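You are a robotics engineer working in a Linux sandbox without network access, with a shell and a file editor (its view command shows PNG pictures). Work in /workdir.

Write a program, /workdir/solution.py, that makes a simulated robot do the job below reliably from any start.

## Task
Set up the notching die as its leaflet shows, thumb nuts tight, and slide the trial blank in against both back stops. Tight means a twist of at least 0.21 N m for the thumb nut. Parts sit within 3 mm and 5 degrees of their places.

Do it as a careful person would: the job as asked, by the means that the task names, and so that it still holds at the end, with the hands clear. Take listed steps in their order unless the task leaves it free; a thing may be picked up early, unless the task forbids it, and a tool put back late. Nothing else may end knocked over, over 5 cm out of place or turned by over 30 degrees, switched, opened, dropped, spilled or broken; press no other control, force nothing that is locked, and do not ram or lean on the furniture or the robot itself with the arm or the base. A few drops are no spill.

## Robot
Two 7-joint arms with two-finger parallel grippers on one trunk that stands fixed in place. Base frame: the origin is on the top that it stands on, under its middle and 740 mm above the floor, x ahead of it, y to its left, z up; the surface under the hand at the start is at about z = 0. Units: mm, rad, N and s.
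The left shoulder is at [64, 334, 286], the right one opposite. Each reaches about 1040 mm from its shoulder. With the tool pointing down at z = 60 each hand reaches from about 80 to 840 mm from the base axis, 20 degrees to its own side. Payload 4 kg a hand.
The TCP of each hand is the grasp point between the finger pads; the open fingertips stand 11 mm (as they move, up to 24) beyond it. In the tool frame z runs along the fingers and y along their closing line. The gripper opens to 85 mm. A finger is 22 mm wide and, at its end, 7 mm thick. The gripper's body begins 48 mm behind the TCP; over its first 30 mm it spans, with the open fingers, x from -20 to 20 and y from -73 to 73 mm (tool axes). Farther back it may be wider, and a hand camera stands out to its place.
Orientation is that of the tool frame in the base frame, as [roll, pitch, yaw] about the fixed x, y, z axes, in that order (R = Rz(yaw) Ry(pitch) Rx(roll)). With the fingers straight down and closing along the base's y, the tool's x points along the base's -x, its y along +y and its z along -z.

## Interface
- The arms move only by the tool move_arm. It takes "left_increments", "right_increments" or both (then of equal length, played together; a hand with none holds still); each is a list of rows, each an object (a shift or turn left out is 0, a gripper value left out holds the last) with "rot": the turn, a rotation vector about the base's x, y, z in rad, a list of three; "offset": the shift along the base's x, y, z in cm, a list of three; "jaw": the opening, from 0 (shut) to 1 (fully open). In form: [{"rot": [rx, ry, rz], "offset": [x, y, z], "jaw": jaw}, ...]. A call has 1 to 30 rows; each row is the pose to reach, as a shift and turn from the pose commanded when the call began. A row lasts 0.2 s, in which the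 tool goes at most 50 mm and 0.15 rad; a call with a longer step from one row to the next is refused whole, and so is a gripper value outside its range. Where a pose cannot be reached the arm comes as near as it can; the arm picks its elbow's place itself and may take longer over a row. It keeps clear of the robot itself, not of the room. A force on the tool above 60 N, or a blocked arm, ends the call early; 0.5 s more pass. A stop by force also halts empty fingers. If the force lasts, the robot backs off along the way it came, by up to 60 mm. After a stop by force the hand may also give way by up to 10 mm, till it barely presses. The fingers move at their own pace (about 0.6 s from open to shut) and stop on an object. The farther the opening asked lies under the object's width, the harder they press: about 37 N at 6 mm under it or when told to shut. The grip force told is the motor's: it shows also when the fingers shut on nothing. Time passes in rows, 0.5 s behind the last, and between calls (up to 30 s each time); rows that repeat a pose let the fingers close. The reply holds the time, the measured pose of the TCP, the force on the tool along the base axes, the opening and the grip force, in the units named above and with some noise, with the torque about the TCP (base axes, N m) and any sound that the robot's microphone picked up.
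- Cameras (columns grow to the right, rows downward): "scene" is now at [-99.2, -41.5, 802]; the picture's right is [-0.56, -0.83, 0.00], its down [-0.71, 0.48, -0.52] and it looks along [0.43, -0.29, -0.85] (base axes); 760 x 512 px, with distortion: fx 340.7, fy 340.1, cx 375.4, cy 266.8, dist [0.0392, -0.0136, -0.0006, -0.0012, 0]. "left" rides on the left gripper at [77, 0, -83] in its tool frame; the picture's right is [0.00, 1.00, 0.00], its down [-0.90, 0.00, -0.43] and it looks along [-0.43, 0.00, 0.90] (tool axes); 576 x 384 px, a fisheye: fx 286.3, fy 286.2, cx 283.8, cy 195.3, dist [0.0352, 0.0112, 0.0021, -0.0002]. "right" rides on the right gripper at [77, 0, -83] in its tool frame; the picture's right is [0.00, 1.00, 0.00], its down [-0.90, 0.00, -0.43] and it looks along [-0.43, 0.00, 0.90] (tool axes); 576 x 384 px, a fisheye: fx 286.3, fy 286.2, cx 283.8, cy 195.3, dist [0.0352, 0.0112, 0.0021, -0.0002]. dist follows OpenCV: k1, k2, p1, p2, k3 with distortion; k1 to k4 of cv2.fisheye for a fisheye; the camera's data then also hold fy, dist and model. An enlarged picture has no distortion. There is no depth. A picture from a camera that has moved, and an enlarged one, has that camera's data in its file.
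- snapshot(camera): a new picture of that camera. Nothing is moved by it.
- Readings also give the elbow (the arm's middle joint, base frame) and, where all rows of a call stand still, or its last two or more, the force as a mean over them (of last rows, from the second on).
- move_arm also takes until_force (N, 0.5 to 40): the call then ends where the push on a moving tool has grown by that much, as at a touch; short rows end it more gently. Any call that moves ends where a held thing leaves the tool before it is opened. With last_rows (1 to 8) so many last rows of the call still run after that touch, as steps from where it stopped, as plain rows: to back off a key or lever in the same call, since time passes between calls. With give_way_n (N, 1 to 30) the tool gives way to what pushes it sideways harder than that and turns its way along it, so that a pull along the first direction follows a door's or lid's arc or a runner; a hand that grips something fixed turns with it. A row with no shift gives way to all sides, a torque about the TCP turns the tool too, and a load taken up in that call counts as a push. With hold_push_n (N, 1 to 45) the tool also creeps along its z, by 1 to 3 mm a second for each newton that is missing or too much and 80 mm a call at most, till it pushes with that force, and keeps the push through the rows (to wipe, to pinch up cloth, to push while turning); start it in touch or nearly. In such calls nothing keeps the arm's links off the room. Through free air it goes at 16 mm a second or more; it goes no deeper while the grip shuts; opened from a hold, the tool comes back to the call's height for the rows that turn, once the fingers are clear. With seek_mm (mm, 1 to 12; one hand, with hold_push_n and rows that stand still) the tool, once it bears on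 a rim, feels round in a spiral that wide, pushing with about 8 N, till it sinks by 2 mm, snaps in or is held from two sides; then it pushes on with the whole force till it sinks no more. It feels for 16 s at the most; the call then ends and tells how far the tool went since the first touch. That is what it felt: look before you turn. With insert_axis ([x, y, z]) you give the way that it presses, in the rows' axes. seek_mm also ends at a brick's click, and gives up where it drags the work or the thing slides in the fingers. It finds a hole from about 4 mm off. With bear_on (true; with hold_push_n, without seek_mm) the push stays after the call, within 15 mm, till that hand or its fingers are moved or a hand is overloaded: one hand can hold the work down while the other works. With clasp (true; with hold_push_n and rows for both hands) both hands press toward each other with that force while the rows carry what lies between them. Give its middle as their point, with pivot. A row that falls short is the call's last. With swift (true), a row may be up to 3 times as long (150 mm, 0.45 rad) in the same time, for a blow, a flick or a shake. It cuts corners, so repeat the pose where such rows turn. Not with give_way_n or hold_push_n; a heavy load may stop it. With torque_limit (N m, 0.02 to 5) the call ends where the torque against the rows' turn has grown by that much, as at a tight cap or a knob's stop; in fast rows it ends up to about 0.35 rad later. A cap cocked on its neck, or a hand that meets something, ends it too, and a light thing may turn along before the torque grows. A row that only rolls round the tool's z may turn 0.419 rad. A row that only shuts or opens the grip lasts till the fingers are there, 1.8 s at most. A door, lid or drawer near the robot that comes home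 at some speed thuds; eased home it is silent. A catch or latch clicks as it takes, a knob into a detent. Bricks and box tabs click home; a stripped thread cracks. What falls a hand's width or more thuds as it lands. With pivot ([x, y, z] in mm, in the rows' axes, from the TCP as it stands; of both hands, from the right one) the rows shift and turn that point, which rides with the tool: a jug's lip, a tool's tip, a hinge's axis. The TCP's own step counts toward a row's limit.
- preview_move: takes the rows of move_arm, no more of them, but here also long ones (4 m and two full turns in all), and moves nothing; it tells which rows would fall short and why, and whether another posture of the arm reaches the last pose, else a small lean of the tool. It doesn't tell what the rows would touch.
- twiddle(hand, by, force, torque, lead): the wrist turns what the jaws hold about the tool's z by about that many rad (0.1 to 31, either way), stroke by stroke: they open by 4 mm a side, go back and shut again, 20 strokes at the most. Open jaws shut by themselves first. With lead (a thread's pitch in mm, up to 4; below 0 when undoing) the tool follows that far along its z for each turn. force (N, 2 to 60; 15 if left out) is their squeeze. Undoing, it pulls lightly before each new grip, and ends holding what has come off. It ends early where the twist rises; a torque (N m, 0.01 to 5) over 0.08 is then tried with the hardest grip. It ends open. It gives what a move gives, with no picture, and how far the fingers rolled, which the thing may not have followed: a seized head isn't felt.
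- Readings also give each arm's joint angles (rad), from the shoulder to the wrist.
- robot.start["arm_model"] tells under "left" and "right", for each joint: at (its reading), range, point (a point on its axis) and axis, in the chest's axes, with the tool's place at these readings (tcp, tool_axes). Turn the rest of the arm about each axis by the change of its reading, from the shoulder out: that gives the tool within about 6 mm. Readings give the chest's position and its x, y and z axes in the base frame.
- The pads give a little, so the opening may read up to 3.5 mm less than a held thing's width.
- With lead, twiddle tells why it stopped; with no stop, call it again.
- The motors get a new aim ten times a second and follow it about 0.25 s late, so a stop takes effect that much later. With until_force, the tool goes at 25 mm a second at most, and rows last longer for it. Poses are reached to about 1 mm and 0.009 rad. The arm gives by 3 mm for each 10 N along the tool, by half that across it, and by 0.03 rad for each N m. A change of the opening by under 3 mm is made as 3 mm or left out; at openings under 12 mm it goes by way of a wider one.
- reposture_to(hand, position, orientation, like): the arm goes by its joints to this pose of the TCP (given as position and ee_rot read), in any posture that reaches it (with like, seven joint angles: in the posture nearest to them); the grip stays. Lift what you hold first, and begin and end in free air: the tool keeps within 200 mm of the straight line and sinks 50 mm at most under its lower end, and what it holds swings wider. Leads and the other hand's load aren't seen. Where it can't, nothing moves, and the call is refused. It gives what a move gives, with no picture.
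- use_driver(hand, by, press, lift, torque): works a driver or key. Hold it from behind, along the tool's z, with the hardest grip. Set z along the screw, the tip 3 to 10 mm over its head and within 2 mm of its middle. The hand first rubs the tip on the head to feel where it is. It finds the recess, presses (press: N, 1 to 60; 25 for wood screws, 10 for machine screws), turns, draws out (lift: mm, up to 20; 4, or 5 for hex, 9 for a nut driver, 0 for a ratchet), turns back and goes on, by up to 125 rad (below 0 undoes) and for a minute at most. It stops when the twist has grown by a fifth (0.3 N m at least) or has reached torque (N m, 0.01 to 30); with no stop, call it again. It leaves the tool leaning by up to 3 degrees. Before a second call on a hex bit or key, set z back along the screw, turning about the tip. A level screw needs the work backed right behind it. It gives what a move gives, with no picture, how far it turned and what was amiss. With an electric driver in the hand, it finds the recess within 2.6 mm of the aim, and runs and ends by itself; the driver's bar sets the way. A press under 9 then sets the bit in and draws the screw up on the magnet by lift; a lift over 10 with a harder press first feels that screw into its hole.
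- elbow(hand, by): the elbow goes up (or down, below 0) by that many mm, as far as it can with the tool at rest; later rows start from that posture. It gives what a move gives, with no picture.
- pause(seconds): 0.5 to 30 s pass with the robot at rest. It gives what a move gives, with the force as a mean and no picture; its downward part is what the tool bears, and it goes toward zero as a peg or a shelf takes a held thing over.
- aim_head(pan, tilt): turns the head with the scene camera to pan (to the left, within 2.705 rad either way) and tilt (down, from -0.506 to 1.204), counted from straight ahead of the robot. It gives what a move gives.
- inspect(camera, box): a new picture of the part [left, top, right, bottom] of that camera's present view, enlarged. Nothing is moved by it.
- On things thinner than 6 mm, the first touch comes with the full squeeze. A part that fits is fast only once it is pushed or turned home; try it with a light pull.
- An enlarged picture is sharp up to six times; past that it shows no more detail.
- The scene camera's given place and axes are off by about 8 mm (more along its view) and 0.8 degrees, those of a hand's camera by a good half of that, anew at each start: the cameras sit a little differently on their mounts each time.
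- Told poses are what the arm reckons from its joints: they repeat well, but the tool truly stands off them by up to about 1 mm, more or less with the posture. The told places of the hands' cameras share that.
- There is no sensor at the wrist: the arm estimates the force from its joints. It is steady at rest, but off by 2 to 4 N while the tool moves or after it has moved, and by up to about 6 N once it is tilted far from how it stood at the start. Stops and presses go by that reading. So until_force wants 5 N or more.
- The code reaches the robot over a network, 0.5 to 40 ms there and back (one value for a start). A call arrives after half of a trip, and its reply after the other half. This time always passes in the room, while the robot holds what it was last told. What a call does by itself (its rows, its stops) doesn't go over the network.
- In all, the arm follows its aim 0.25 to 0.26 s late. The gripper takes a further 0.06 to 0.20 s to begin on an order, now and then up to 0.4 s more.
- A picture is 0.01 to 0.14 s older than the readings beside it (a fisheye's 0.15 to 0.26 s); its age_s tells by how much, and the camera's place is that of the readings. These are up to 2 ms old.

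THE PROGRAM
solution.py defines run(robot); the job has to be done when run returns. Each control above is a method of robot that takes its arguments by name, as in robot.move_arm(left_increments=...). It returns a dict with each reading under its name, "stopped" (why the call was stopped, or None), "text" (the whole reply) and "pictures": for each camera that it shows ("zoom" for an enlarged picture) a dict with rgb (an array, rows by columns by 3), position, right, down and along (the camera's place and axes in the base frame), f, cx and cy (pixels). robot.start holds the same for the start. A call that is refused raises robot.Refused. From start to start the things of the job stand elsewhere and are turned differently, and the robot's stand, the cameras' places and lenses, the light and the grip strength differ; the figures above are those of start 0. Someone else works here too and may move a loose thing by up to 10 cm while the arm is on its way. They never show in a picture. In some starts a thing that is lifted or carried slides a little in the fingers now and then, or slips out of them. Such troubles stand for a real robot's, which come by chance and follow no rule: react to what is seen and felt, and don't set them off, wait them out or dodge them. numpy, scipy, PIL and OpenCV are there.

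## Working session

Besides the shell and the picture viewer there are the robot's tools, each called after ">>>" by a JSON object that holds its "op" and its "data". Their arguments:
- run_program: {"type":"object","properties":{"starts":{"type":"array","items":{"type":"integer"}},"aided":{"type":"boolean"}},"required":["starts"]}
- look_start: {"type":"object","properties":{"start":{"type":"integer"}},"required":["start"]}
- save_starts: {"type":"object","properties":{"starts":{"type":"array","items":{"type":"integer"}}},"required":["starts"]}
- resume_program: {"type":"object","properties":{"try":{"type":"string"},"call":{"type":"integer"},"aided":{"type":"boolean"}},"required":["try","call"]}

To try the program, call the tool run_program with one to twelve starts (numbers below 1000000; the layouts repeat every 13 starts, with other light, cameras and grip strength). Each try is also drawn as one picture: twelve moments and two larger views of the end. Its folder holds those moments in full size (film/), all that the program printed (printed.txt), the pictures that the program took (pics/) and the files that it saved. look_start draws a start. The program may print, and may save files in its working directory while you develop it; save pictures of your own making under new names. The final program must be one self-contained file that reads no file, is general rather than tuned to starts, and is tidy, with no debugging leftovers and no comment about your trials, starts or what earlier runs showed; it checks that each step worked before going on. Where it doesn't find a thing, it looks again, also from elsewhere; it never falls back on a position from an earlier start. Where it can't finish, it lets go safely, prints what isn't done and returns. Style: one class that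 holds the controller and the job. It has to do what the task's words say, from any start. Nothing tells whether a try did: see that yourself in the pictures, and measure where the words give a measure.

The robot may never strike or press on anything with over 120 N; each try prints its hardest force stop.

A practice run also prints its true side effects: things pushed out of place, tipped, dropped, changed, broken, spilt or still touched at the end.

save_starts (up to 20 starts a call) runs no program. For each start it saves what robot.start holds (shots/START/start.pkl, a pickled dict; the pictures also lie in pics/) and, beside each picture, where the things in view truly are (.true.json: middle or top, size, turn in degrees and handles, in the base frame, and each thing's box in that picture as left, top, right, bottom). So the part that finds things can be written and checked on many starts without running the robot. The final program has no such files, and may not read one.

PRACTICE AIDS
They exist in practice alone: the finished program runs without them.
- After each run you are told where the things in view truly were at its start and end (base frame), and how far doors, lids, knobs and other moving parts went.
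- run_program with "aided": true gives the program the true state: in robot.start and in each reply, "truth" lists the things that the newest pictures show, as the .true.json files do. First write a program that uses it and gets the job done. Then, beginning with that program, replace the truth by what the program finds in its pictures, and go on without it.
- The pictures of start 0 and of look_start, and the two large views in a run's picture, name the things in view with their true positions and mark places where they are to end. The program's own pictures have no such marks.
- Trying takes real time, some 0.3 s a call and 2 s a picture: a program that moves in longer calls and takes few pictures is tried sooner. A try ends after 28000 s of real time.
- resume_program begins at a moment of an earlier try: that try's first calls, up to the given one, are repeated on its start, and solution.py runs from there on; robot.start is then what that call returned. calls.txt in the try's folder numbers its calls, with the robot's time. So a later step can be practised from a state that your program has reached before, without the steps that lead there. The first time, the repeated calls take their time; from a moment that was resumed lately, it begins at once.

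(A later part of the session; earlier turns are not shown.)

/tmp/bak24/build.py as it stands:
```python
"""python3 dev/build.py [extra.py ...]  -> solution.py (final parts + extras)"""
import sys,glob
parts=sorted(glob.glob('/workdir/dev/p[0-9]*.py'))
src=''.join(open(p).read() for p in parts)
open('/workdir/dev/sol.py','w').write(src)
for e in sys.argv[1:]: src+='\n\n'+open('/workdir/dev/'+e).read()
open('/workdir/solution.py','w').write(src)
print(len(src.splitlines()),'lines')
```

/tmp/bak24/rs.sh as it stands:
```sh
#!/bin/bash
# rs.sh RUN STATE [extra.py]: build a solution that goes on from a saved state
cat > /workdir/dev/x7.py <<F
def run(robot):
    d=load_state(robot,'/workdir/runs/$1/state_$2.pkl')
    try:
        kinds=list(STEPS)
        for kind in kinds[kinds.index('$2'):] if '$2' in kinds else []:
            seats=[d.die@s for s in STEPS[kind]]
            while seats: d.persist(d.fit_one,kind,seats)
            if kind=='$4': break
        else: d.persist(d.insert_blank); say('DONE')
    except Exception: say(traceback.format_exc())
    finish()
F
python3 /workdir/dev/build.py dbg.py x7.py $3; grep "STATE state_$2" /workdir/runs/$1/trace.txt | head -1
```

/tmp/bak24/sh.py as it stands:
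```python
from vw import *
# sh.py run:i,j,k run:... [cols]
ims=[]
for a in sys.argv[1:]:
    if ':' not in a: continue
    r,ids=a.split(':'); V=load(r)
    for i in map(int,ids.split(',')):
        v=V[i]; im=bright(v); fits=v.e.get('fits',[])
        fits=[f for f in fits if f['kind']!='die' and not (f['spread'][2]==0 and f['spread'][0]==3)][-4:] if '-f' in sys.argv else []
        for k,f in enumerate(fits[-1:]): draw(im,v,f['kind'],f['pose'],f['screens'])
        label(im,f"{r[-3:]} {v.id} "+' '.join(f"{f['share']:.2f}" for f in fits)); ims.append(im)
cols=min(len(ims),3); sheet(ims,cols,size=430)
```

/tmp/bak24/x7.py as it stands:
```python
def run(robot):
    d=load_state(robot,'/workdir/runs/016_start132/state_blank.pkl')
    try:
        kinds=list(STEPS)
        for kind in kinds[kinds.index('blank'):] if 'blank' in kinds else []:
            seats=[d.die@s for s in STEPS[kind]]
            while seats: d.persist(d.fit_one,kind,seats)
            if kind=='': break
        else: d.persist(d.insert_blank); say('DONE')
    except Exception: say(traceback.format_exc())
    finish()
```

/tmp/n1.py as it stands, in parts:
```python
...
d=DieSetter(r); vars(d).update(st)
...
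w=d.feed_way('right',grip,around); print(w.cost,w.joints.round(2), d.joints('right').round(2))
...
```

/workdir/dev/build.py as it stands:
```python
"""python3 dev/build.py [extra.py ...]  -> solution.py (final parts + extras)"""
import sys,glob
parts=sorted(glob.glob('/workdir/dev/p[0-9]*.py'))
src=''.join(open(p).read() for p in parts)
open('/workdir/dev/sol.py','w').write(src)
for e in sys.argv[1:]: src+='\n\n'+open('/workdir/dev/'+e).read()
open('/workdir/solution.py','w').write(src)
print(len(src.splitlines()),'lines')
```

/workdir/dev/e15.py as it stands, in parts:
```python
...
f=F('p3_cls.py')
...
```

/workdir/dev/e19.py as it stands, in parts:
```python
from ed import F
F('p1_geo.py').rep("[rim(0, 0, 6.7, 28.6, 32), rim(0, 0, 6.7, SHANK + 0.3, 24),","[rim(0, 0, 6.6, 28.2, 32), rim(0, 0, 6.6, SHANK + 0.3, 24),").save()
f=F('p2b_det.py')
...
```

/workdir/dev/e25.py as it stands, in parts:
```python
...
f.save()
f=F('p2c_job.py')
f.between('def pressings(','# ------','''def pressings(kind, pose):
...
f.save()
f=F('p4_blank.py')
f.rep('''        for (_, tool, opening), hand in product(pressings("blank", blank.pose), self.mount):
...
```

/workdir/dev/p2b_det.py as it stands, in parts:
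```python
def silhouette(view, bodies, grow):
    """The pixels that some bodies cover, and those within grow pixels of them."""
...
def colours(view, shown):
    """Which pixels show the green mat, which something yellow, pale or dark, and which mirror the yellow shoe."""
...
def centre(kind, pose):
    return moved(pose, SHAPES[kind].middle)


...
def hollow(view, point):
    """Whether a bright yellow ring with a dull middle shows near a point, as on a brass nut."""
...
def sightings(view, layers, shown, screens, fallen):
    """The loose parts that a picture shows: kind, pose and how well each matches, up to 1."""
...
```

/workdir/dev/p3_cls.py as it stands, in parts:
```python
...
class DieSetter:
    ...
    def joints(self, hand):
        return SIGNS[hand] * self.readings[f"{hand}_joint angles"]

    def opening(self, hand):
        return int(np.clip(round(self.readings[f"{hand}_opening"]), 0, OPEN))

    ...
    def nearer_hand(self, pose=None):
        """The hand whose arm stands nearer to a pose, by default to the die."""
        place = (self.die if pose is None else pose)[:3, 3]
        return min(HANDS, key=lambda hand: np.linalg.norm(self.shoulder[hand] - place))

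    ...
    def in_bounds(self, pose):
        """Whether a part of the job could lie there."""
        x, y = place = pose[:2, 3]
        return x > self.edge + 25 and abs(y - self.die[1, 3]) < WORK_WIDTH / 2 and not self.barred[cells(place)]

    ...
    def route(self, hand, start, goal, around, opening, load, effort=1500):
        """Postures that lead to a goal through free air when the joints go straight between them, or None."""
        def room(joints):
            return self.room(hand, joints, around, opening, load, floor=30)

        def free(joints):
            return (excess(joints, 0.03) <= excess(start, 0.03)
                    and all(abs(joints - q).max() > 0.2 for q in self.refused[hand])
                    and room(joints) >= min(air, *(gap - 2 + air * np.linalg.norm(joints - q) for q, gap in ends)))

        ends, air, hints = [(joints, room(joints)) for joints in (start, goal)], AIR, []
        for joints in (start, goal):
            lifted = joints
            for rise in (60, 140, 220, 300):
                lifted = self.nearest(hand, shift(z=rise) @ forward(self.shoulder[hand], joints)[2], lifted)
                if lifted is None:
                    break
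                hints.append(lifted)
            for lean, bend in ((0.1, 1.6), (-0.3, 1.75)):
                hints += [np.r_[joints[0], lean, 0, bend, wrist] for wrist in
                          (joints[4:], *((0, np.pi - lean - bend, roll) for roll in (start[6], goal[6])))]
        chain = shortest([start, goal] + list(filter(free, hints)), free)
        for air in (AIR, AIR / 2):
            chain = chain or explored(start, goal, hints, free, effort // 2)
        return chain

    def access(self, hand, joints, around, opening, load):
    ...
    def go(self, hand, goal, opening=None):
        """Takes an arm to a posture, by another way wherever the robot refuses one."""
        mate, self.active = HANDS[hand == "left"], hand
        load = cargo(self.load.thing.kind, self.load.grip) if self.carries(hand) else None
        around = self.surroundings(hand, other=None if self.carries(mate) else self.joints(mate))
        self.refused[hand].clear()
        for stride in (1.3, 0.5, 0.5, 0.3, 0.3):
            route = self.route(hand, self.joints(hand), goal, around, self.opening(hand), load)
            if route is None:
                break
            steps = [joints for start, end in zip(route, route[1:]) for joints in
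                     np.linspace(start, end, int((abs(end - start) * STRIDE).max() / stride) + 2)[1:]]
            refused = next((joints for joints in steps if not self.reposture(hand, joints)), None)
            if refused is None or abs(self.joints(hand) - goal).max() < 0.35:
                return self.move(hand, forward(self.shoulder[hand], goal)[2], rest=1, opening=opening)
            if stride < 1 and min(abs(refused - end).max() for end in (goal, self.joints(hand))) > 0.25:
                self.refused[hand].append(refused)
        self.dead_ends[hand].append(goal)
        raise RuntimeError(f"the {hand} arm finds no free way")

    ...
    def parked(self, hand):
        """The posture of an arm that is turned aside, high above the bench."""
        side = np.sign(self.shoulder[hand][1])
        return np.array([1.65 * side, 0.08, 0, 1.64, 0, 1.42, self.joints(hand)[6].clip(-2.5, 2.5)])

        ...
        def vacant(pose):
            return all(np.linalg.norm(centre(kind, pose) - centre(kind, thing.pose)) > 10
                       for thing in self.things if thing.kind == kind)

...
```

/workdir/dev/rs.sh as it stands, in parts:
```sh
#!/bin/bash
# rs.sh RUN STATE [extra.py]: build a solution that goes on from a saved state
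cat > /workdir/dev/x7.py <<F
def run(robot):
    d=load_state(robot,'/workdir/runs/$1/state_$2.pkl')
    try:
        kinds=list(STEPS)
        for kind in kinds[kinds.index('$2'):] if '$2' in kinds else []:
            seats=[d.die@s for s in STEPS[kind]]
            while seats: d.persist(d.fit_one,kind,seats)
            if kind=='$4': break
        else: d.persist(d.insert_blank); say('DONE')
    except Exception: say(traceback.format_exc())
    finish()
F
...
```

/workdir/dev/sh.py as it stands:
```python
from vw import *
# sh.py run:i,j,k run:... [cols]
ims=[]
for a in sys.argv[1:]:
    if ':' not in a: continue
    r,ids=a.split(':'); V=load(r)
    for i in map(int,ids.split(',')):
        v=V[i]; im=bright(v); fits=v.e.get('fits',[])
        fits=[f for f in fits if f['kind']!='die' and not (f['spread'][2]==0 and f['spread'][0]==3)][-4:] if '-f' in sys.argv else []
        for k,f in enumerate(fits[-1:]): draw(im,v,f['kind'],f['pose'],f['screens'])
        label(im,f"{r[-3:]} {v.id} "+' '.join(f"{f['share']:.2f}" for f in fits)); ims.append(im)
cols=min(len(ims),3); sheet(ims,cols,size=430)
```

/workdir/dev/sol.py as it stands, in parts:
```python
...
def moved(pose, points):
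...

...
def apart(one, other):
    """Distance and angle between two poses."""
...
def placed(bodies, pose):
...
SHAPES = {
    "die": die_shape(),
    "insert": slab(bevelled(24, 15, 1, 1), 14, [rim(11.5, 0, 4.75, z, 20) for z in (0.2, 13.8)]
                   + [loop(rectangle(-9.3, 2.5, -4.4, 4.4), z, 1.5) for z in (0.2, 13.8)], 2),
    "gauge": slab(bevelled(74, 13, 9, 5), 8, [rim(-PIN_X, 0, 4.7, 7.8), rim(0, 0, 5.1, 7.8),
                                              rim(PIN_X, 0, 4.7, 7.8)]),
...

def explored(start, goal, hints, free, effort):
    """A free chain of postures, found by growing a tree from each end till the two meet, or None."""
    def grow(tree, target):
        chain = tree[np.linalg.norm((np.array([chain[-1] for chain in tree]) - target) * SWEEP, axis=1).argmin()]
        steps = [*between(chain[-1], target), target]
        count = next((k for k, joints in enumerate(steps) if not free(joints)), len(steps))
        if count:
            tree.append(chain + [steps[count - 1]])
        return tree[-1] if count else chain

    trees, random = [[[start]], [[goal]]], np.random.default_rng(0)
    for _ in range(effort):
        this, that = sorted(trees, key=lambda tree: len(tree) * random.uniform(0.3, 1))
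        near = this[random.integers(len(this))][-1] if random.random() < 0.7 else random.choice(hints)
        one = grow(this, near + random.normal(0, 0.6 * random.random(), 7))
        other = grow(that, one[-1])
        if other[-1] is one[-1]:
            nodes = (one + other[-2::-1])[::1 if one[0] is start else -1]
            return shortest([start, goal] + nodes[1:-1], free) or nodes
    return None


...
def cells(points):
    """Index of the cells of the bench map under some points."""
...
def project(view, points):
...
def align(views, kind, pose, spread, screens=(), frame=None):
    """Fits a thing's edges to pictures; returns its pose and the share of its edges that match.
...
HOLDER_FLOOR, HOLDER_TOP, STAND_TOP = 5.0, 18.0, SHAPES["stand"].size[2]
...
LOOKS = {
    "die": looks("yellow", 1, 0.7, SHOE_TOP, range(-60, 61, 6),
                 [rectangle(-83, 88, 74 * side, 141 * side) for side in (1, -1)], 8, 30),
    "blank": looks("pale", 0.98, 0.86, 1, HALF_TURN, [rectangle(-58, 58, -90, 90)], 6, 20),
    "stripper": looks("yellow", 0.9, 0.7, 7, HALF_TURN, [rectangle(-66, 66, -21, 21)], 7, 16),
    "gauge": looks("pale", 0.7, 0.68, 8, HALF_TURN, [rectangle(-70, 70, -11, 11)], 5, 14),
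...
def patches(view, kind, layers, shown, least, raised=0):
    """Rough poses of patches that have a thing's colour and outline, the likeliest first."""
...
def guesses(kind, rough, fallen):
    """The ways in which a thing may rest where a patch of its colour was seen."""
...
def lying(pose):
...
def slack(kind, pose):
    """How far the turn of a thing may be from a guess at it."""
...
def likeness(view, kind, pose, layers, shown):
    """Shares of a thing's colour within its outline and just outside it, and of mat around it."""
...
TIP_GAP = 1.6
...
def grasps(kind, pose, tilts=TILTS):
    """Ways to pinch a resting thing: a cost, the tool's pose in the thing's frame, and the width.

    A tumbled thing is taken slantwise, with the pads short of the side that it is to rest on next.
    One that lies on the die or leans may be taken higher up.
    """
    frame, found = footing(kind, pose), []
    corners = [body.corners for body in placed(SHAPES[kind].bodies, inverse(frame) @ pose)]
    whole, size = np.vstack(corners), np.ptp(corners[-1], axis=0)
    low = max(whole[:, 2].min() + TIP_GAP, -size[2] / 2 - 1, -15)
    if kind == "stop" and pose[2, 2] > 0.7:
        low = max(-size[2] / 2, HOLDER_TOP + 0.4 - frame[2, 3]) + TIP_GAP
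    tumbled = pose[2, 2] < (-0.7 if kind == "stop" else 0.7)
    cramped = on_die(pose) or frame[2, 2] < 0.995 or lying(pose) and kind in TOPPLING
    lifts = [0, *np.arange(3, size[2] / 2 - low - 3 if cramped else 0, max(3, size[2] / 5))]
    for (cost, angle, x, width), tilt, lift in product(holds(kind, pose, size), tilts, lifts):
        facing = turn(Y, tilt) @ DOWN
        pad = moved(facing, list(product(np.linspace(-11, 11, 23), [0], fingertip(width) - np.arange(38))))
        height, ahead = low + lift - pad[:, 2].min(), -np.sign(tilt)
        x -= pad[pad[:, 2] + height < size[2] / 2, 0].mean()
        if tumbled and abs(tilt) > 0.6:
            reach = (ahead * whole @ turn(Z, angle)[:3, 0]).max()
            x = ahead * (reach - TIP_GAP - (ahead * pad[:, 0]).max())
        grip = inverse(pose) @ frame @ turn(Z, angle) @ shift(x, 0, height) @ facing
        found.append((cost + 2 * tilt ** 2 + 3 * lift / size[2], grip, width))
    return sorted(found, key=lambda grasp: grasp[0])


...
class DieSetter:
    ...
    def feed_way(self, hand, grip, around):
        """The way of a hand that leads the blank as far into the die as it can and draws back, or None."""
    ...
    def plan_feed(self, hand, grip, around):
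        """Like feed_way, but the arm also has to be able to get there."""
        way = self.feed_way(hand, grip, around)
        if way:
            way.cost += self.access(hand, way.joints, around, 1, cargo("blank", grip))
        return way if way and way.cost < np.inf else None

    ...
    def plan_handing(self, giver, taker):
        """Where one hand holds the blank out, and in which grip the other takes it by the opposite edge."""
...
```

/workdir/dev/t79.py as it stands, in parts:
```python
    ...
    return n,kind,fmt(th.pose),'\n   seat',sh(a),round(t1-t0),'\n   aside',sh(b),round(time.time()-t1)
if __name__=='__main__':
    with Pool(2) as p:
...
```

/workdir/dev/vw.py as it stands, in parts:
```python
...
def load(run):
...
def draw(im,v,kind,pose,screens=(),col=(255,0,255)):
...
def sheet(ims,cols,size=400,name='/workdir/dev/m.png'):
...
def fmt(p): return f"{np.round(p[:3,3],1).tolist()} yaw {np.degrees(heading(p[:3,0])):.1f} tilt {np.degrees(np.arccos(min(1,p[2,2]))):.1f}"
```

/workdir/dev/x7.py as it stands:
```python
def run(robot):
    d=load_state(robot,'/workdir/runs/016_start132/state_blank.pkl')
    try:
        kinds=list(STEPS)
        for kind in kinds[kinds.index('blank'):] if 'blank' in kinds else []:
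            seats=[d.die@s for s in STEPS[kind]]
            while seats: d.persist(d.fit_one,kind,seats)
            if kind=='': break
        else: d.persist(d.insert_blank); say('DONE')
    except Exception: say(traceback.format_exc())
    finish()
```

View /workdir/dev/m.png

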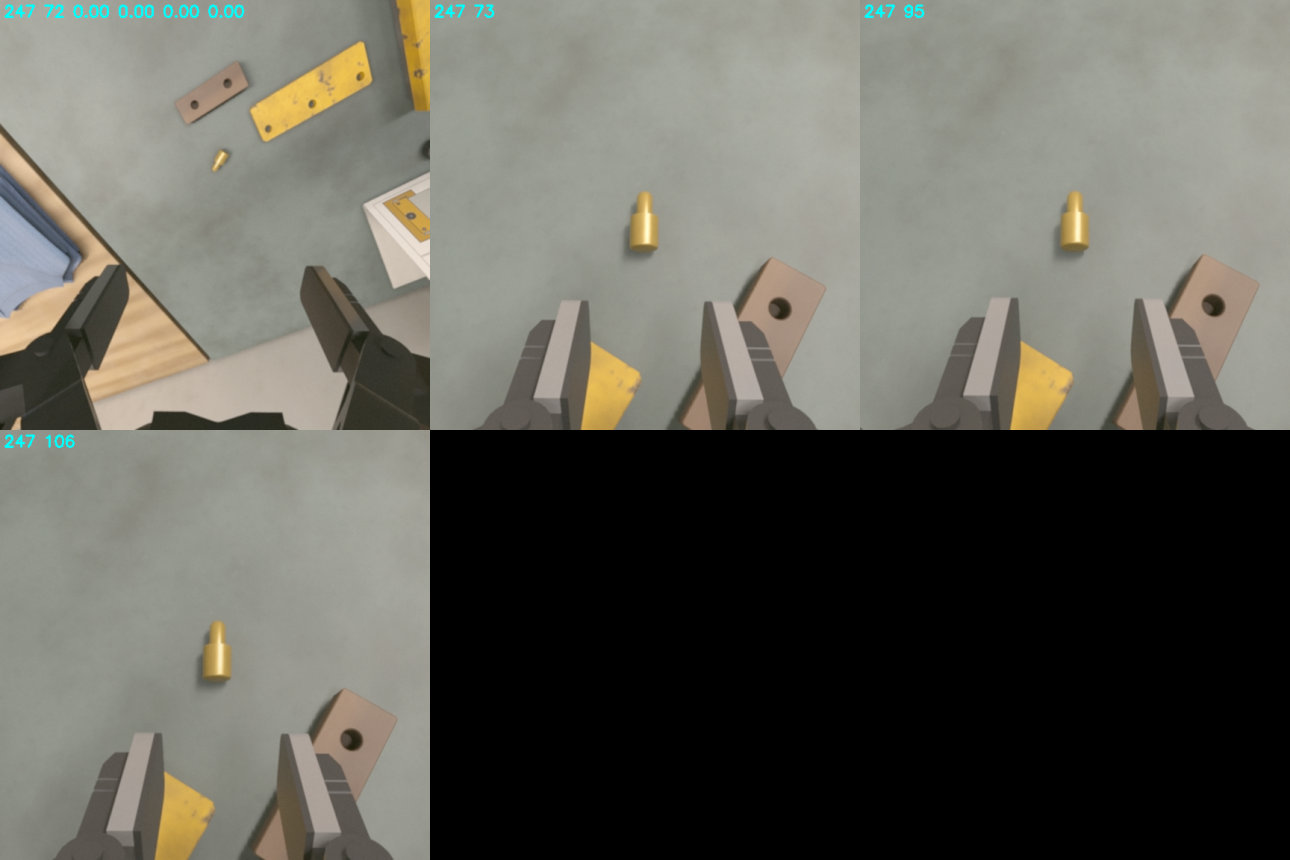

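```bash
cd /workdir/dev; sed -n 440,606p p3_cls.py; cat vw.py | head -40
```

```text
            seen, share = align([bare], "fingers", tool, (5, 5, 9, 0, 0, 0), frame=view.told @ shift(z=120))
            if share > 0.75:
                fingers.append((view, seen, tool))
        first = np.r_[np.zeros(6), known[:2, 3], heading(known[:3, 0])]
        fit = least_squares(misfit, first, x_scale="jac")
        self.mount[hand] = nudge(fit.x[:6])
        self.die = shift(*fit.x[6:8]) @ turn(Z, fit.x[8])

    def take_in(self, view):
        """Brings the list of loose things and the bench map up to date with a picture."""
        fixed = placed(SHAPES["die"].bodies, self.die)
        for thing in self.things:
            if not thing.loose:
                fixed += placed(SHAPES[thing.kind].bodies, thing.pose)
        shown = ~silhouette(view, view.screens, 4) & ~silhouette(view, fixed, 2)
        if shown.mean() < 0.05:
            return
        layers = colours(view, shown)
        seen = overhead(view, shown, 0) > 0.99
        green = seen & (overhead(view, layers["mat"], 0) > 0.5)
        mat = broad(green, 10)
        for thing in [thing for thing in self.things if thing.loose]:
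            form, eye = SHAPES[thing.kind], view.eye[:3, 3]
            rays = moved(thing.pose, 0.4 * form.middle + 0.6 * form.edges[:, :3]) - eye
            if mat[cells(eye - rays * eye[2] / np.minimum(rays[:, 2:], -1))].mean() > 0.85:
                self.forget(thing)
        for kind, pose, match in sightings(view, layers, shown, fixed, self.fallen):
            self.note(kind, pose, match, apart(view.eye, pose)[0])
        for thing in self.loose("stop"):
            if seen[cells(thing.pose[:3, 3])] and hollow(view, centre("stop", thing.pose)):
                self.dismiss(thing)
        explained = overhead(view, silhouette(view, self.bodies(), 5), 0) > 0
        self.mat |= mat
        self.stuff |= broad(seen & ~green & ~explained, 6)
        self.map_obstacles()

    def knows(self, thing):
        return any(thing is other for other in self.things)

    def forget(self, thing):
        self.things = [other for other in self.things if other is not thing]
        self.last_seen[thing.kind] = thing.pose[:2, 3]

    def lose(self, thing):
        """Notes that a thing has fallen, and may now lie anyhow."""
        self.forget(thing)
        self.fallen.add(thing.kind)

    def dismiss(self, thing):
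        """Strikes off something that was taken for a part by mistake. A fallen part gets a second look there."""
        if thing.kind in self.fallen and not any(overlap(*other, thing.kind, thing.pose) for other in self.mistakes):
            self.forget(thing)
        self.things = [other for other in self.things if other is not thing]
        self.mistakes.append((thing.kind, thing.pose))

    def note(self, kind, pose, match, distance):
        """Lists a sighted thing, unless something at its place was seen better before."""
        doubt = distance / match ** 2
        if not self.in_bounds(pose):
            return
        rivals = [thing for thing in self.things if thing.loose and overlap(thing.kind, thing.pose, kind, pose)]
        if any(overlap(*mistake, kind, pose) for mistake in self.mistakes if distance > 300):
            return
        for thing in rivals:
            unmoved = np.linalg.norm(centre(thing.kind, thing.pose) - centre(kind, pose)) < 12
            if thing.doubt < doubt and (unmoved or thing.kind != kind):
                return
        same = next((thing for thing in rivals if thing.kind == kind), None)
        for thing in rivals:
            if thing is not same:
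                self.forget(thing)
        if same is None:
            self.things.append(loose_thing(kind, pose, match, doubt))
            return
        reversed_ = kind in ("gauge", "blank") and pose[:3, 0] @ same.pose[:3, 0] < 0
        same.pose, same.doubt, same.match = pose @ turn(Z, np.pi * reversed_), doubt, match

    def survey(self, places, distance, kind=None, wanted=99):
        """Looks at places on the bench, from new sides if a kind is sought, till enough of it is known."""
        views = []
        for x, y in places:
            if len(self.loose(kind)) < wanted:
                earlier = self.eyes if kind else ()
                views.append(self.look_from_afar(np.array([x, y, 0]), distance, 300, earlier))
                self.eyes.append(views[-1].eye)
                self.take_in(views[-1])
        return views

    def seek(self, kind, place, views):
        """Lists a fallen part near a place that leans on something or lies on it, if several pictures agree."""
        def vacant(pose):
            return all(np.linalg.norm(centre(kind, pose) - centre(kind, thing.pose)) > 10
                       for thing in self.things if thing.kind == kind)

        bodies = self.bodies()
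        painted = [(body, "yellow" if body.middle[2] < SHOE_TOP else "pale") for body in bodies[:DIE_BODIES]]
        painted += [(body, LOOKS[thing.kind].colour) for thing in self.things if thing.kind in LOOKS
                    for body in placed(SHAPES[thing.kind].bodies, thing.pose)]
        points = np.moveaxis(np.mgrid[-240:240:VOXEL, -240:240:VOXEL, 0:150:VOXEL], 0, -1) + (*place, 0)
        layers = [(view, oddities(view, kind, painted, self.leaflet())) for view in views]
        votes = np.mean([sample(layer, project(view, points.reshape(len(points), -1, 3))) for view, layer in layers], 0)
        votes = votes.reshape(points.shape[:3]) - 2 * self.barred[cells(points)].T
        heights = np.max([footprint([body], 0) * body.corners[:, 2].max() for body in bodies if body.reach > 25], 0)
        poses = fallen_poses(kind, points, votes, heights) + fallen_poses(kind, points, votes, 0 * heights)[:12]
        seats = filter(vacant, (self.die @ seat for seat in STEPS.get(kind, [])))
        poses += [shift(z=rise) @ seat for seat, rise in product(seats, (6, 18))]
        for pose, share in sorted((refined(views, kind, pose, bodies) for pose in poses), key=lambda fit: -fit[1]):
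            if (share > 0.75 and vacant(pose) and self.in_bounds(pose)
                    and np.mean([contrast(*layer, kind, pose) for layer in layers]) > 0.1):
                self.things.append(loose_thing(kind, pose, share, 200))
                return self.map_obstacles()

    def loose(self, kind):
        """The loose things of a kind, the surest first."""
        return sorted((thing for thing in self.things if thing.loose and thing.kind == kind),
                      key=lambda thing: -thing.match)

    def find(self, kind, wanted=1):
        """The loose things of a kind. Looks round the place where one went missing, and all over if none is known."""
        if kind in self.last_seen:
            self.search(kind, self.last_seen.pop(kind), min(wanted, len(self.loose(kind)) + 1))
        for places, distance in ((PLACES, 400), (0.6 * PLACES, 330), (1.4 * PLACES, 400), (0.8 * PLACES[::-1], 330)):
            self.survey(self.die[:2, 3] + places, distance, kind, 1)
            if not self.loose(kind):
                self.mistakes.clear()
                self.fallen.add(kind)
                self.search(kind, self.die[:2, 3], 1)
        if not self.loose(kind):
            raise LookupError(f"no {kind} was found")
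        return self.loose(kind)

    def search(self, kind, place, wanted):
        views = self.survey(3 * [place], 340, kind, wanted)
        if len(self.loose(kind)) < wanted and kind in self.fallen:
            self.seek(kind, place, views)

    def free_bench(self, thing):
        """The distance of each cell of the bench map from all that is neither bare mat nor that thing."""
        own = footprint(placed(SHAPES[thing.kind].bodies, thing.pose), 14) & ~self.stuff
        gaps = ~broad(~(self.mat | own), 8)
        return distance_to(~gaps | self.stuff | footprint(self.bodies(thing), 0))

    def free_spots(self, thing):
        """Poses in which a thing could rest nearby with room all round; tumbled only if it can then be righted."""
        kind, around = thing.kind, {hand: self.surroundings(hand, thing) for hand in HANDS}
        room = self.free_bench(thing) > SHAPES[kind].size.max() / 2 + 35
        room &= (GRID[..., 0] > (100 if self.load else 230)) & (abs(GRID[..., 1] - self.die[1, 3]) < 420)
        if self.load:
            room &= abs(np.linalg.norm(GRID - self.shoulder[self.load.hand][:2], axis=2) - 460) < 180
        for tool in thing.failed:
            room &= np.linalg.norm(GRID - tool[:2, 3], axis=2) > 60
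        away, places = np.linalg.norm(GRID - thing.pose[:2, 3], axis=2), []
        while room.any() and len(places) < 6:
            places.append(shift(*GRID[room][away[room].argmin()]))
            room &= np.linalg.norm(GRID - places[-1][:2, 3], axis=2) > 90
        rests = TOPPLING[kind] if kind in TOPPLING and lying(thing.pose) else [np.eye(4)]
        spots = [place @ turn(Z, yaw) @ rest for place, yaw, rest in product(places, YAWS[::3], rests)]
        for rest in TUMBLED.get(kind, []):
            if rest[2, 2] > thing.pose[2, 2] - 0.5 and (kind in ROUND or on_end(rest) <= on_end(thing.pose)):
                yaws = YAWS[::2] if lying(rest) else [0]
                poses = [place @ turn(Z, yaw) @ rest for place, yaw in product(places, yaws)]
                costs = np.array([self.pinching_cost(kind, pose, around) for pose in poses])
                spots += [poses[k] for k in costs.argsort()[:8] if costs[k] < costs.min() + 1]
        return spots

    # ------------------------------------------------------------------ planning

import sys,pickle,time,glob; sys.path.insert(0,'/workdir/dev')
from sol import *
def load(run):
    L=pickle.load(open(glob.glob(f'/workdir/runs/{run}*/views.pkl')[0],'rb')); out=[]
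    for i,e in enumerate(L):
        e['pic']['rgb']=cv2.imdecode(e['pic']['rgb'],1); v=make_view(e['pic'],e['mount']); v.screens=e['screens']; v.e=e; v.rgb=e['pic']['rgb']; v.id=i; out.append(v)
    return out
def bright(v): return (255*(v.rgb/255.)**.7).astype(np.uint8).copy()
def draw(im,v,kind,pose,screens=(),col=(255,0,255)):
    for u in project(v,moved(pose,outline(v,kind,pose,list(screens))[:,:3])): cv2.circle(im,(int(round(u[0]*8)),int(round(u[1]*8))),7,col,-1,cv2.LINE_AA,3)
    return im
def sheet(ims,cols,size=400,name='/workdir/dev/m.png'):
    ims=[cv2.resize(i,(size,size),interpolation=cv2.INTER_AREA) for i in ims]
    while len(ims)%cols: ims.append(ims[0]*0)
    cv2.imwrite(name,np.vstack([np.hstack(ims[k:k+cols]) for k in range(0,len(ims),cols)])[...,::-1])
def label(im,t,y=22): cv2.putText(im,t,(5,y),0,0.7,(0,255,255),2); return im
def fmt(p): return f"{np.round(p[:3,3],1).tolist()} yaw {np.degrees(heading(p[:3,0])):.1f} tilt {np.degrees(np.arccos(min(1,p[2,2]))):.1f}"
```

```bash
cd /workdir/dev; sed -n 1,58p p2b_det.py; grep -n "def broad" -A6 p*.py; cat > /tmp/n2.py <<'F'
import sys; sys.path.insert(0,'/workdir/dev')
from vw import *
V=load('043_start247'); ims=[]
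for i in (70,73,95,106):
    v=V[i]; shown=~silhouette(v,v.screens,4); L=colours(v,shown)
    im=v.rgb.copy(); im[L['mat']]=(0,120,0); im[L['yellow']]=(255,255,0)
    for k,p in v.e['things']:
        if k=='stop' and p[1,3]<-800: print(i,fmt(p)); draw(im,v,k,p)
    ims.append(im)
    print([(k,fmt(p),round(m,2)) for k,p,m in sightings(v,L,shown,[],{'stop'})], 'hollow', [hollow(v,centre('stop',p)) for k,p in v.e['things'] if k=='stop' and p[1,3]<-800])
sheet(ims,4,350)
F
python3 /tmp/n2.py
```

```text
def silhouette(view, bodies, grow):
    """The pixels that some bodies cover, and those within grow pixels of them."""
    mask = np.zeros(view.image.shape[:2], np.uint8)
    for body in bodies:
        depth = moved(inverse(view.eye), body.corners)[:, 2] - 10
        front, back = body.corners[depth > 0], body.corners[depth <= 0]
        if len(front):
            share = depth[depth > 0, None] / (depth[depth > 0, None] - depth[depth <= 0])
            cuts = front[:, None] + share[..., None] * (back - front[:, None])
            pixels = project(view, np.vstack([front, cuts.reshape(-1, 3)])).clip(-3e4, 3e4)
            cv2.fillConvexPoly(mask, cv2.convexHull(pixels.round().astype(np.int32)), 1)
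    return cv2.dilate(mask, np.ones((2 * grow + 1,) * 2)) > 0


def overhead(view, layer, height):
    """A layer of a picture, laid on the bench map as if all it shows were at one height."""
    local = inverse(view.eye)[:3] @ [[0, CELL, GRID[0, 0, 0]], [CELL, 0, GRID[0, 0, 1]], [0, 0, height], [0, 0, 1]]
    lens = np.array([[view.f, 0, view.centre[0]], [0, view.f, view.centre[1]], [0, 0, 1]])
    plan = cv2.warpPerspective(layer.astype(np.float32), lens @ local, GRID.shape[1::-1],
                               flags=cv2.INTER_LINEAR | cv2.WARP_INVERSE_MAP)
    rows, columns = np.ogrid[:plan.shape[0], :plan.shape[1]]
    return plan * (local[2, 0] * columns + local[2, 1] * rows + local[2, 2] > 0)


def colours(view, shown):
    """Which pixels show the green mat, which something yellow, pale or dark, and which mirror the yellow shoe."""
    red, green, blue = cv2.split(cv2.GaussianBlur(view.image, (0, 0), 1.0))
    greenness, warmth, light = green - (red + blue) / 2, red - blue, (red + green + blue) / 3
    cool = shown & (warmth < np.percentile(warmth[shown], 15) + 0.25)
    lit = cool & (light > np.median(light[cool]) - 0.5)
    level = np.percentile(greenness[lit], 70)
    likely = lit & (abs(greenness - level) < 0.03)

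    def above_mat(layer):
        weight, total = (cv2.blur(np.float32(likely * value), (121, 121)) for value in (1, layer))
        return layer - (total + 0.02 * np.median(layer[likely])) / (weight + 0.02)

    greenness, warmth, light = map(above_mat, (greenness, warmth, light))
    grey = ((greenness < -0.025) | (light > 0.35) | (light < -0.65)) & (warmth < 0.22)
    return {"mat": ~grey & (warmth < 0.1), "yellow": (warmth > 0.45) & (greenness > 0),
            "pale": grey & (light > -0.1), "dark": grey & (light < 0.2),
            "pale sheen": (abs(warmth - 0.45) < 0.25) & (light > -0.3), "dark sheen": (warmth > 0.2) & (light < -0.2)}


def looks(colour, filled, least, height, turns, outlines, near, far):
    """How a thing shows from above.

    Its colour fills a share of its outlines, which lie at a height, and is absent from a band
    between near and far round them. A sighting has to match by at least a given amount.
    """
    return SimpleNamespace(colour=colour, filled=filled, least=least, height=height, turns=turns,
                           outlines=outlines, near=near, far=far)


def grounded(kind, spin):
    """The pose in which a part that is turned so rests on the bench, with its main body over the origin."""
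p2_vis.py:20:def broad(mask, width):
p2_vis.py-21-    """The parts of a mask on the bench map that are at least that wide."""
p2_vis.py-22-    return cv2.morphologyEx(mask.astype(np.uint8), cv2.MORPH_OPEN, np.ones((int(width / CELL) | 1,) * 2)) > 0
p2_vis.py-23-
p2_vis.py-24-
p2_vis.py-25-def largest(mask):
p2_vis.py-26-    """The largest part of a mask that hangs together."""
[('stripper', '[350.9, -765.5, 0.0] yaw -90.3 tilt 0.0', np.float64(1.0)), ('nut', '[489.8, -644.2, 0.0] yaw 0.0 tilt 0.0', np.float64(0.98)), ('gauge', '[160.5, -743.1, 0.0] yaw 6.6 tilt 0.0', np.float64(0.98)), ('stop', '[372.5, -908.2, 7.0] yaw 119.6 tilt 90.0', np.float64(0.92))] hollow []
73 [372.8, -907.9, 8.1] yaw -145.4 tilt 93.4
[('stop', '[372.5, -908.2, 7.0] yaw 119.8 tilt 90.0', np.float64(0.93))] hollow [np.True_]
95 [372.8, -908.0, 8.1] yaw 19.2 tilt 95.9
[('stop', '[372.7, -908.1, 7.0] yaw 119.9 tilt 90.0', np.float64(0.96))] hollow [np.True_]
106 [373.4, -907.5, 7.0] yaw 120.9 tilt 90.0
[('stop', '[372.4, -907.9, 7.0] yaw 119.8 tilt 90.0', np.float64(0.94))] hollow [np.True_]
```

```bash
cd /workdir/dev; nproc; cat > /tmp/n3.py <<'F'
import sys; sys.path.insert(0,'/workdir/dev')
from vw import *
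from multiprocessing import Pool
import os
cv2.setNumThreads(1)
def one(run):
    V=load(run); out=[]
    for v in V:
        if v.e['camera']=='scene' or v.e['die'] is None: continue
        if sum(k=='stop' and p[2,3]>30 for k,p in v.e['things'])==2: break
        fixed=placed(SHAPES['die'].bodies,v.e['die'])
        shown=~silhouette(v,v.screens,4)&~silhouette(v,fixed,2)
        if shown.mean()<0.05: continue
        L=colours(v,shown); kind='stop'
        for rough in patches(v,kind,L,shown,0.55,0):
            poses=guesses(kind,rough,True)
            if likeness(v,kind,poses[0],L,shown)[2]<0.4: continue
            fits=[align([v],kind,pose,(3,3,0,0,0,slack(kind,pose)),fixed) for pose in poses]
            pose,share=max(fits,key=lambda f:f[1]); w,b,_=likeness(v,kind,pose,L,shown)
            m=share*min(1,w/LOOKS[kind].filled)*(1-1.5*b)
            if m>0.62:
                c=project(v,centre(kind,pose)[None])[0]; s=v.f*25/apart(v.eye,pose)[0]
                crop=cv2.resize(cv2.getRectSubPix(v.rgb,(int(2*s),int(2*s)),tuple(map(float,c))),(80,80))
                out.append((run,v.id,round(m,2),lying(pose),bool(hollow(v,centre(kind,pose))),round(apart(v.eye,pose)[0]),crop))
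    return out
if __name__=='__main__':
    runs=sorted(os.path.basename(r) for r in glob.glob('/workdir/runs/029_*')+glob.glob('/workdir/runs/043_*'))
    with Pool(4) as p: R=sum(p.map(one,runs),[])
    pickle.dump(R,open('/tmp/holl.pkl','wb')); print(len(R))
F
time python3 /tmp/n3.py; cat > /tmp/n4.py <<'F'
import sys; sys.path.insert(0,'/workdir/dev')
from vw import *
R=pickle.load(open('/tmp/holl.pkl','rb'))
H=sorted([r for r in R if r[4]],key=lambda r:(r[3],r[2]))
print(len(H),len([r for r in R if r[3]]))
ims=[]
for r in H[:140]:
    im=r[6].copy(); cv2.putText(im,f"{'L' if r[3] else 'U'}{r[2]} {r[5]}",(1,10),0,0.36,(0,255,255),1); ims.append(im)
sheet(ims,14,80)
F
python3 /tmp/n4.py
```

```text
2
399
50 57
real	5m19.301s
user	10m14.682s
sys	0m7.195s
```

View /workdir/dev/m.png

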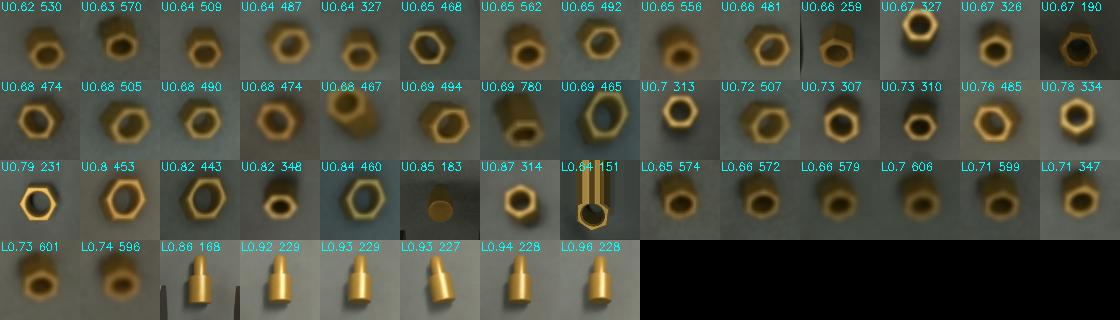

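```bash
cd /workdir/dev; cat > /tmp/n4.py <<'F'
import sys; sys.path.insert(0,'/workdir/dev')
from vw import *
R=pickle.load(open('/tmp/holl.pkl','rb'))
print([r[:6] for r in R if r[4] and r[2]>0.84])
H=sorted([r for r in R if r[3] and not r[4]],key=lambda r:r[2])
ims=[]
for r in H[:140]:
    im=r[6].copy(); cv2.putText(im,f"{'L' if r[3] else 'U'}{r[2]} {r[5]}",(1,10),0,0.36,(0,255,255),1); ims.append(im)
sheet(ims,14,80)
F
python3 /tmp/n4.py
```

```text
[('029_start235', 44, np.float64(0.85), np.False_, True, 183), ('043_start247', 69, np.float64(0.92), np.True_, True, 229), ('043_start247', 73, np.float64(0.93), np.True_, True, 229), ('043_start247', 86, np.float64(0.87), np.False_, True, 314), ('043_start247', 91, np.float64(0.93), np.True_, True, 227), ('043_start247', 95, np.float64(0.96), np.True_, True, 228), ('043_start247', 106, np.float64(0.94), np.True_, True, 228), ('043_start247', 111, np.float64(0.86), np.True_, True, 168)]
```

View /workdir/dev/m.png

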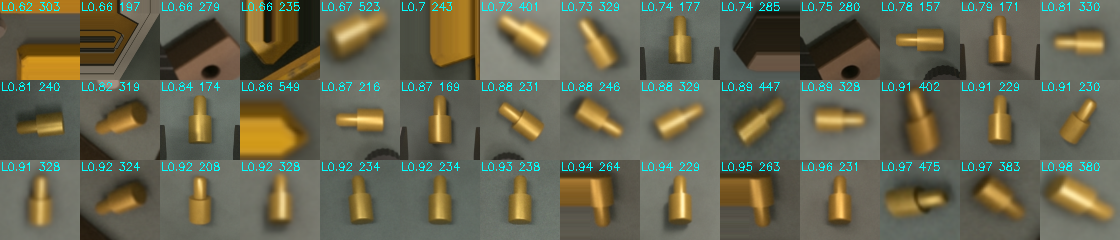

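```bash
cd /workdir/dev; grep -n -B14 -A16 "view 44 " ../runs/029_start235/trace.txt | grep -v "^[0-9]*.#" | cut -c1-150; python3 sh.py 029_start235:43,44,45,46 -f; grep -n "<< seated\|>> pick stop\|FAIL" ../runs/029_start235/trace.txt | head -20
```

```text
251-  view 42 left eye [359. 104. 250.]
252-<< seated (True, '[67.0, -40.1, 51.5] yaw 90.0 tilt 0.0')
253->> find stop 
254-<< find [([150.0, -210.0, 0.0], 1.0)]
255->> pick stop [149.7, -210.3, 0.0] yaw 0.0 tilt 0.0 left cost 0.38 tilt 0
259-  view 43 left eye [  73. -213.  233.]
262:  view 44 left eye [  73. -214.  166.]
268-<< pick True
269->> put 
274-  view 45 left eye [467. 175. 231.]
277-  view 46 left eye [464. 175. 197.]
106:<< seated (True, '[-57.3, -94.9, 49.3] yaw -90.2 tilt 0.9')
138:<< seated (True, '[-56.7, 95.4, 49.3] yaw 89.9 tilt 0.2')
177:<< seated (True, '[57.4, -95.0, 49.6] yaw -89.9 tilt 0.5')
210:<< seated (True, '[57.4, 95.1, 49.0] yaw 90.3 tilt 0.3')
214:>> pick stop [173.3, -42.6, 0.0] yaw 0.0 tilt 0.0 left cost 0.33 tilt 0
252:<< seated (True, '[67.0, -40.1, 51.5] yaw 90.0 tilt 0.0')
255:>> pick stop [149.7, -210.3, 0.0] yaw 0.0 tilt 0.0 left cost 0.38 tilt 0
291:<< seated (True, '[67.6, 39.7, 51.6] yaw 150.0 tilt 0.1')
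327:<< seated (True, '[0.3, -107.0, 63.3] yaw 179.9 tilt 0.4')
360:<< seated (True, '[0.3, 106.6, 63.1] yaw -179.8 tilt 0.2')
393:<< seated (True, '[0.3, 96.7, 71.4] yaw 0.3 tilt 0.2')
428:<< seated (True, '[0.4, -96.0, 71.2] yaw -179.9 tilt 0.1')
461:<< seated (True, '[0.1, -106.6, 89.0] yaw 150.0 tilt 0.0')
493:<< seated (True, '[0.1, 106.5, 88.9] yaw 60.0 tilt 0.1')
```

View /workdir/dev/m.png

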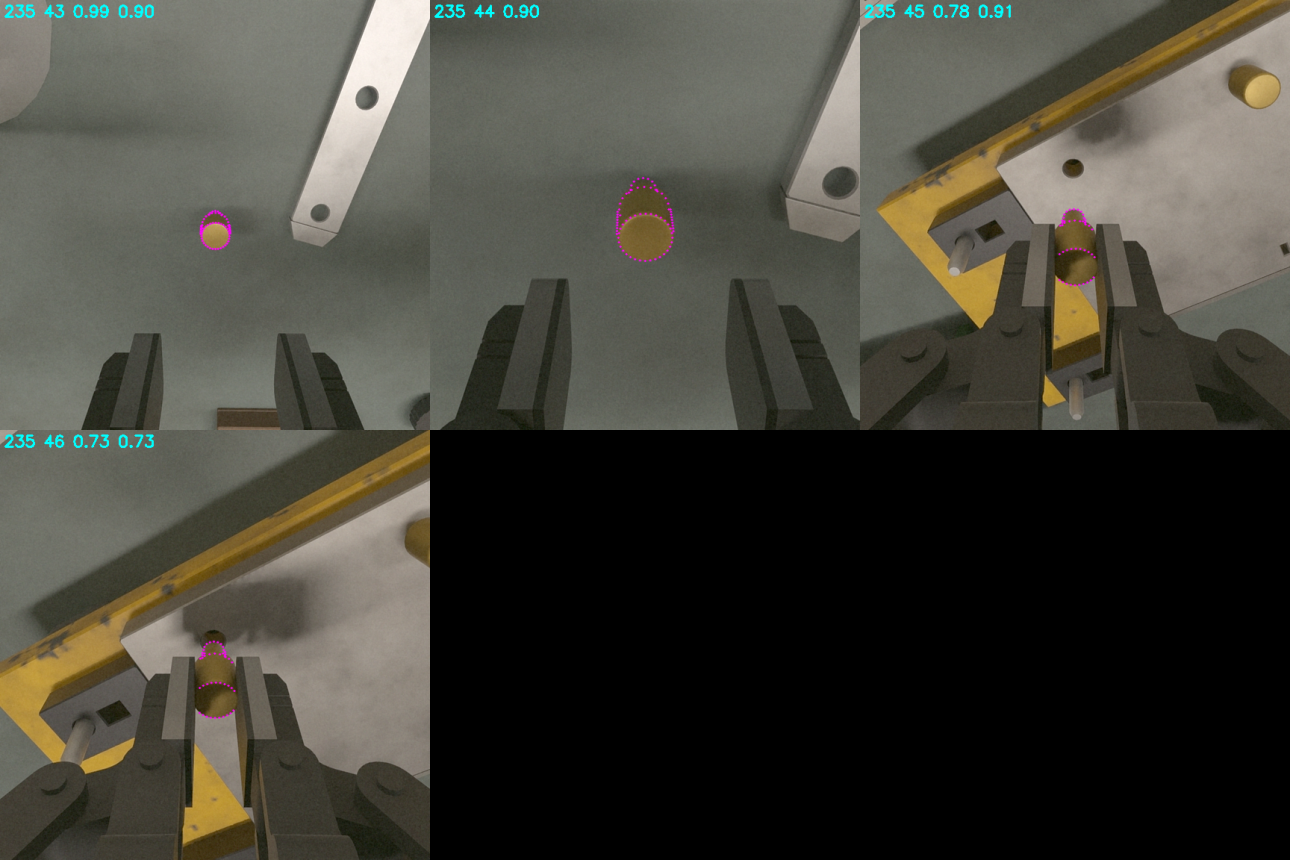

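```bash
cd /workdir/dev; mkdir -p bak29; cp p[0-9]*.py bak29/; cat ed.py; python3 - <<'F'
import sys; sys.path.insert(0,'/workdir/dev')
def rep(path,a,b):
    s=open(path).read(); assert s.count(a)==1,(path,a,s.count(a)); open(path,'w').write(s.replace(a,b))
rep('p3_cls.py','''            if seen[cells(thing.pose[:3, 3])] and hollow(view, centre("stop", thing.pose)):
''','''            doubtful = thing.match < (0.8 if lying(thing.pose) else 0.93)
            if doubtful and seen[cells(thing.pose[:3, 3])] and hollow(view, centre("stop", thing.pose)):
''')
rep('p3_cls.py','''            if (share > 0.75 and vacant(pose) and self.in_bounds(pose)
''','''            sunk = moved(pose, SHAPES[kind].edges[:, :3])[:, 2].min() < -5
            if (share > 0.75 and not sunk and vacant(pose) and self.in_bounds(pose)
''')
rep('p2c_job.py','''        low = max(-size[2] / 2, HOLDER_TOP + 0.4 - frame[2, 3]) + TIP_GAP
''','''        low = np.clip(HOLDER_TOP + 0.4 - frame[2, 3], -size[2] / 2, 2) + TIP_GAP
''')
rep('p1_geo.py','def explored(start, goal, hints, free, effort):','def explored(start, goal, hints, free, effort, seed):')
rep('p1_geo.py','trees, random = [[[start]], [[goal]]], np.random.default_rng(0)','trees, random = [[[start]], [[goal]]], np.random.default_rng(seed)')
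rep('p3_cls.py','''explored(start, goal, hints, free, effort // 2)
        return chain
''','''explored(start, goal, hints, free, effort // 2, len(self.dead_ends[hand]))
        return chain

    def detour(self, hand, start, goal, *conditions):
        """A route by way of the parked posture, or None."""
        outside = np.r_[self.parked(hand)[:6], goal[6]]
        out, back = (self.route(hand, end, outside, *conditions) for end in (start, goal))
        return out and back and out + back[-2::-1]
''')
rep('p3_cls.py','''            route = self.route(hand, self.joints(hand), goal, around, self.opening(hand), load)
''','''            request = hand, self.joints(hand), goal, around, self.opening(hand), load
            route = self.route(*request) or self.detour(*request)
''')
rep('p4_blank.py','''        """Like feed_way, but the arm also has to be able to get there."""
        way = self.feed_way(hand, grip, around)
''','''        """Like feed_way, but only for the nearer arm, as the trunk is in the other's way, and if that can get there."""
        way = hand == self.nearer_hand() and self.feed_way(hand, grip, around)
''')
F
python3 build.py dbg.py; awk 'length>120' sol.py; sed -i 's/^#t=time/t=time/' /tmp/n1.py; python3 - <<'F'
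s=open('/tmp/n1.py').read().split("t=time.time(); print('access'")[0]
s+='''
t=time.time(); print(np.round(d.detour('right',d.joints('right'),w.joints,around,1,load),2),time.time()-t)
print(d.plan_feed('right',grip,around))
t=time.time(); p=d.plan_handing('right','left'); print(p.cost,p.giving.round(2),p.taking.round(2),time.time()-t)
'''
exec(s)
F
```

```text
class F:
    def __init__(s,p): s.p='/workdir/dev/'+p; s.s=open(s.p).read()
    def rep(s,old,new):
        assert s.s.count(old)==1,(s.s.count(old),old)
        s.s=s.s.replace(old,new); return s
    def between(s,a,b,new):
        i=s.s.index(a); j=s.s.index(b,i) if b else len(s.s)
        s.s=s.s[:i]+new+s.s[j:]; return s
    def save(s): open(s.p,'w').write(s.s)
2538 lines
[[ 9.6000e-01  0.0000e+00 -2.7000e-01  3.1258e+02]
 [ 2.7000e-01  0.0000e+00  9.6000e-01 -1.8457e+02]
 [ 0.0000e+00 -1.0000e+00 -0.0000e+00  2.5756e+02]
 [ 0.0000e+00  0.0000e+00  0.0000e+00  1.0000e+00]]
0.9612971552765197 [ 2.34  1.33 -0.6   1.38 -0.73  1.39 -2.3 ] [-0.46  0.84  0.05  2.12  0.87  1.66 -1.41]
[[-0.46  0.84  0.05  2.12  0.87  1.66 -1.41]
 [-0.42  0.68  0.    2.12  0.9   1.79 -1.31]
 [-1.65  0.08  0.    1.64  0.    1.42 -2.3 ]
 [ 2.33 -0.3  -0.02  2.3  -0.12  1.21 -2.21]
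 [ 2.87 -0.03 -0.05  2.07 -0.4   0.63 -2.55]
 [ 2.52  0.7  -0.24  1.37 -0.64  1.54 -2.15]
 [ 2.34  1.33 -0.6   1.38 -0.73  1.39 -2.3 ]] 8.665985584259033
None
3.745118413058895 [-0.83  0.83  0.    2.15  1.01  1.66 -1.43] [-0.37  0.91  0.    1.8   1.47 -1.52 -2.01] 36.85369420051575
```

```bash
cd /workdir; ./dev/rs.sh 043_start242 blank
```

```text
2551 lines
STATE state_blank after call 572
```

>>> {"op": "resume_program", "data": {"try": "043_start242", "call": 572}}

```text
start 242: the program ran to its end; ended at 1715 s after 103 calls; force stops 0; side effects: none; picture: runs/044_start242/film.png
truly, at the start (base frame, mm): die insert middle [171.0, 232.0, 7.0], turned 2.0 degrees; die insert middle [300.0, 370.0, 7.0], turned 166.0 degrees; die insert middle [108.0, -3.0, 7.0], turned 158.0 degrees; die insert middle [378.0, -282.0, 7.0], turned 57.0 degrees; back stop middle [278.0, -54.0, 7.0], turned -64.0 degrees; side gauge middle [441.0, 175.0, 4.0], turned -16.0 degrees; stripper bar middle [181.0, 457.0, 5.0], turned -148.0 degrees; back stop middle [330.0, -147.0, 15.0], turned 53.0 degrees; side gauge middle [105.0, -176.0, 4.0], turned 108.0 degrees; stripper bar middle [426.0, -149.0, 5.0], turned 58.0 degrees; trial blank middle [394.0, 456.0, 40.0], turned -73.0 degrees; thumb nut middle [203.0, 165.0, 8.0], turned 77.0 degrees; thumb nut middle [199.0, 80.0, 8.0], turned 30.0 degrees; blank stand middle [408.0, 460.0, 20.0], turned -73.0 degrees; die leaflet middle [630.0, 170.0, 133.0], turned -90.0 degrees; stop holder middle [250.0, -104.0, 9.0], turned -63.0 degrees
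truly, at the end (base frame, mm): die insert middle [274.0, 265.0, 57.0], turned 90.0 degrees; die insert middle [388.0, 75.0, 57.0], turned -90.0 degrees; die insert middle [274.0, 75.0, 57.0], turned -90.0 degrees; die insert middle [388.0, 265.0, 57.0], turned 90.0 degrees; back stop middle [399.0, 210.0, 66.0], turned -47.0 degrees; side gauge middle [331.0, 277.0, 68.0], turned -90.0 degrees; stripper bar middle [331.0, 74.0, 77.0], turned -90.0 degrees; back stop middle [399.0, 130.0, 66.0], turned -8.0 degrees; side gauge middle [331.0, 63.0, 68.0], turned 90.0 degrees; stripper bar middle [331.0, 267.0, 77.0], turned 90.0 degrees; trial blank middle [332.0, 169.0, 65.0], turned -90.0 degrees; thumb nut middle [331.0, 277.0, 89.0], turned 2.0 degrees; thumb nut middle [331.0, 64.0, 89.0], turned 48.0 degrees; stop holder middle [250.0, -104.0, 9.0], turned -63.0 degrees; blank stand middle [408.0, 460.0, 20.0], turned -73.0 degrees; die leaflet middle [630.0, 170.0, 133.0], turned -90.0 degrees
DONE
```

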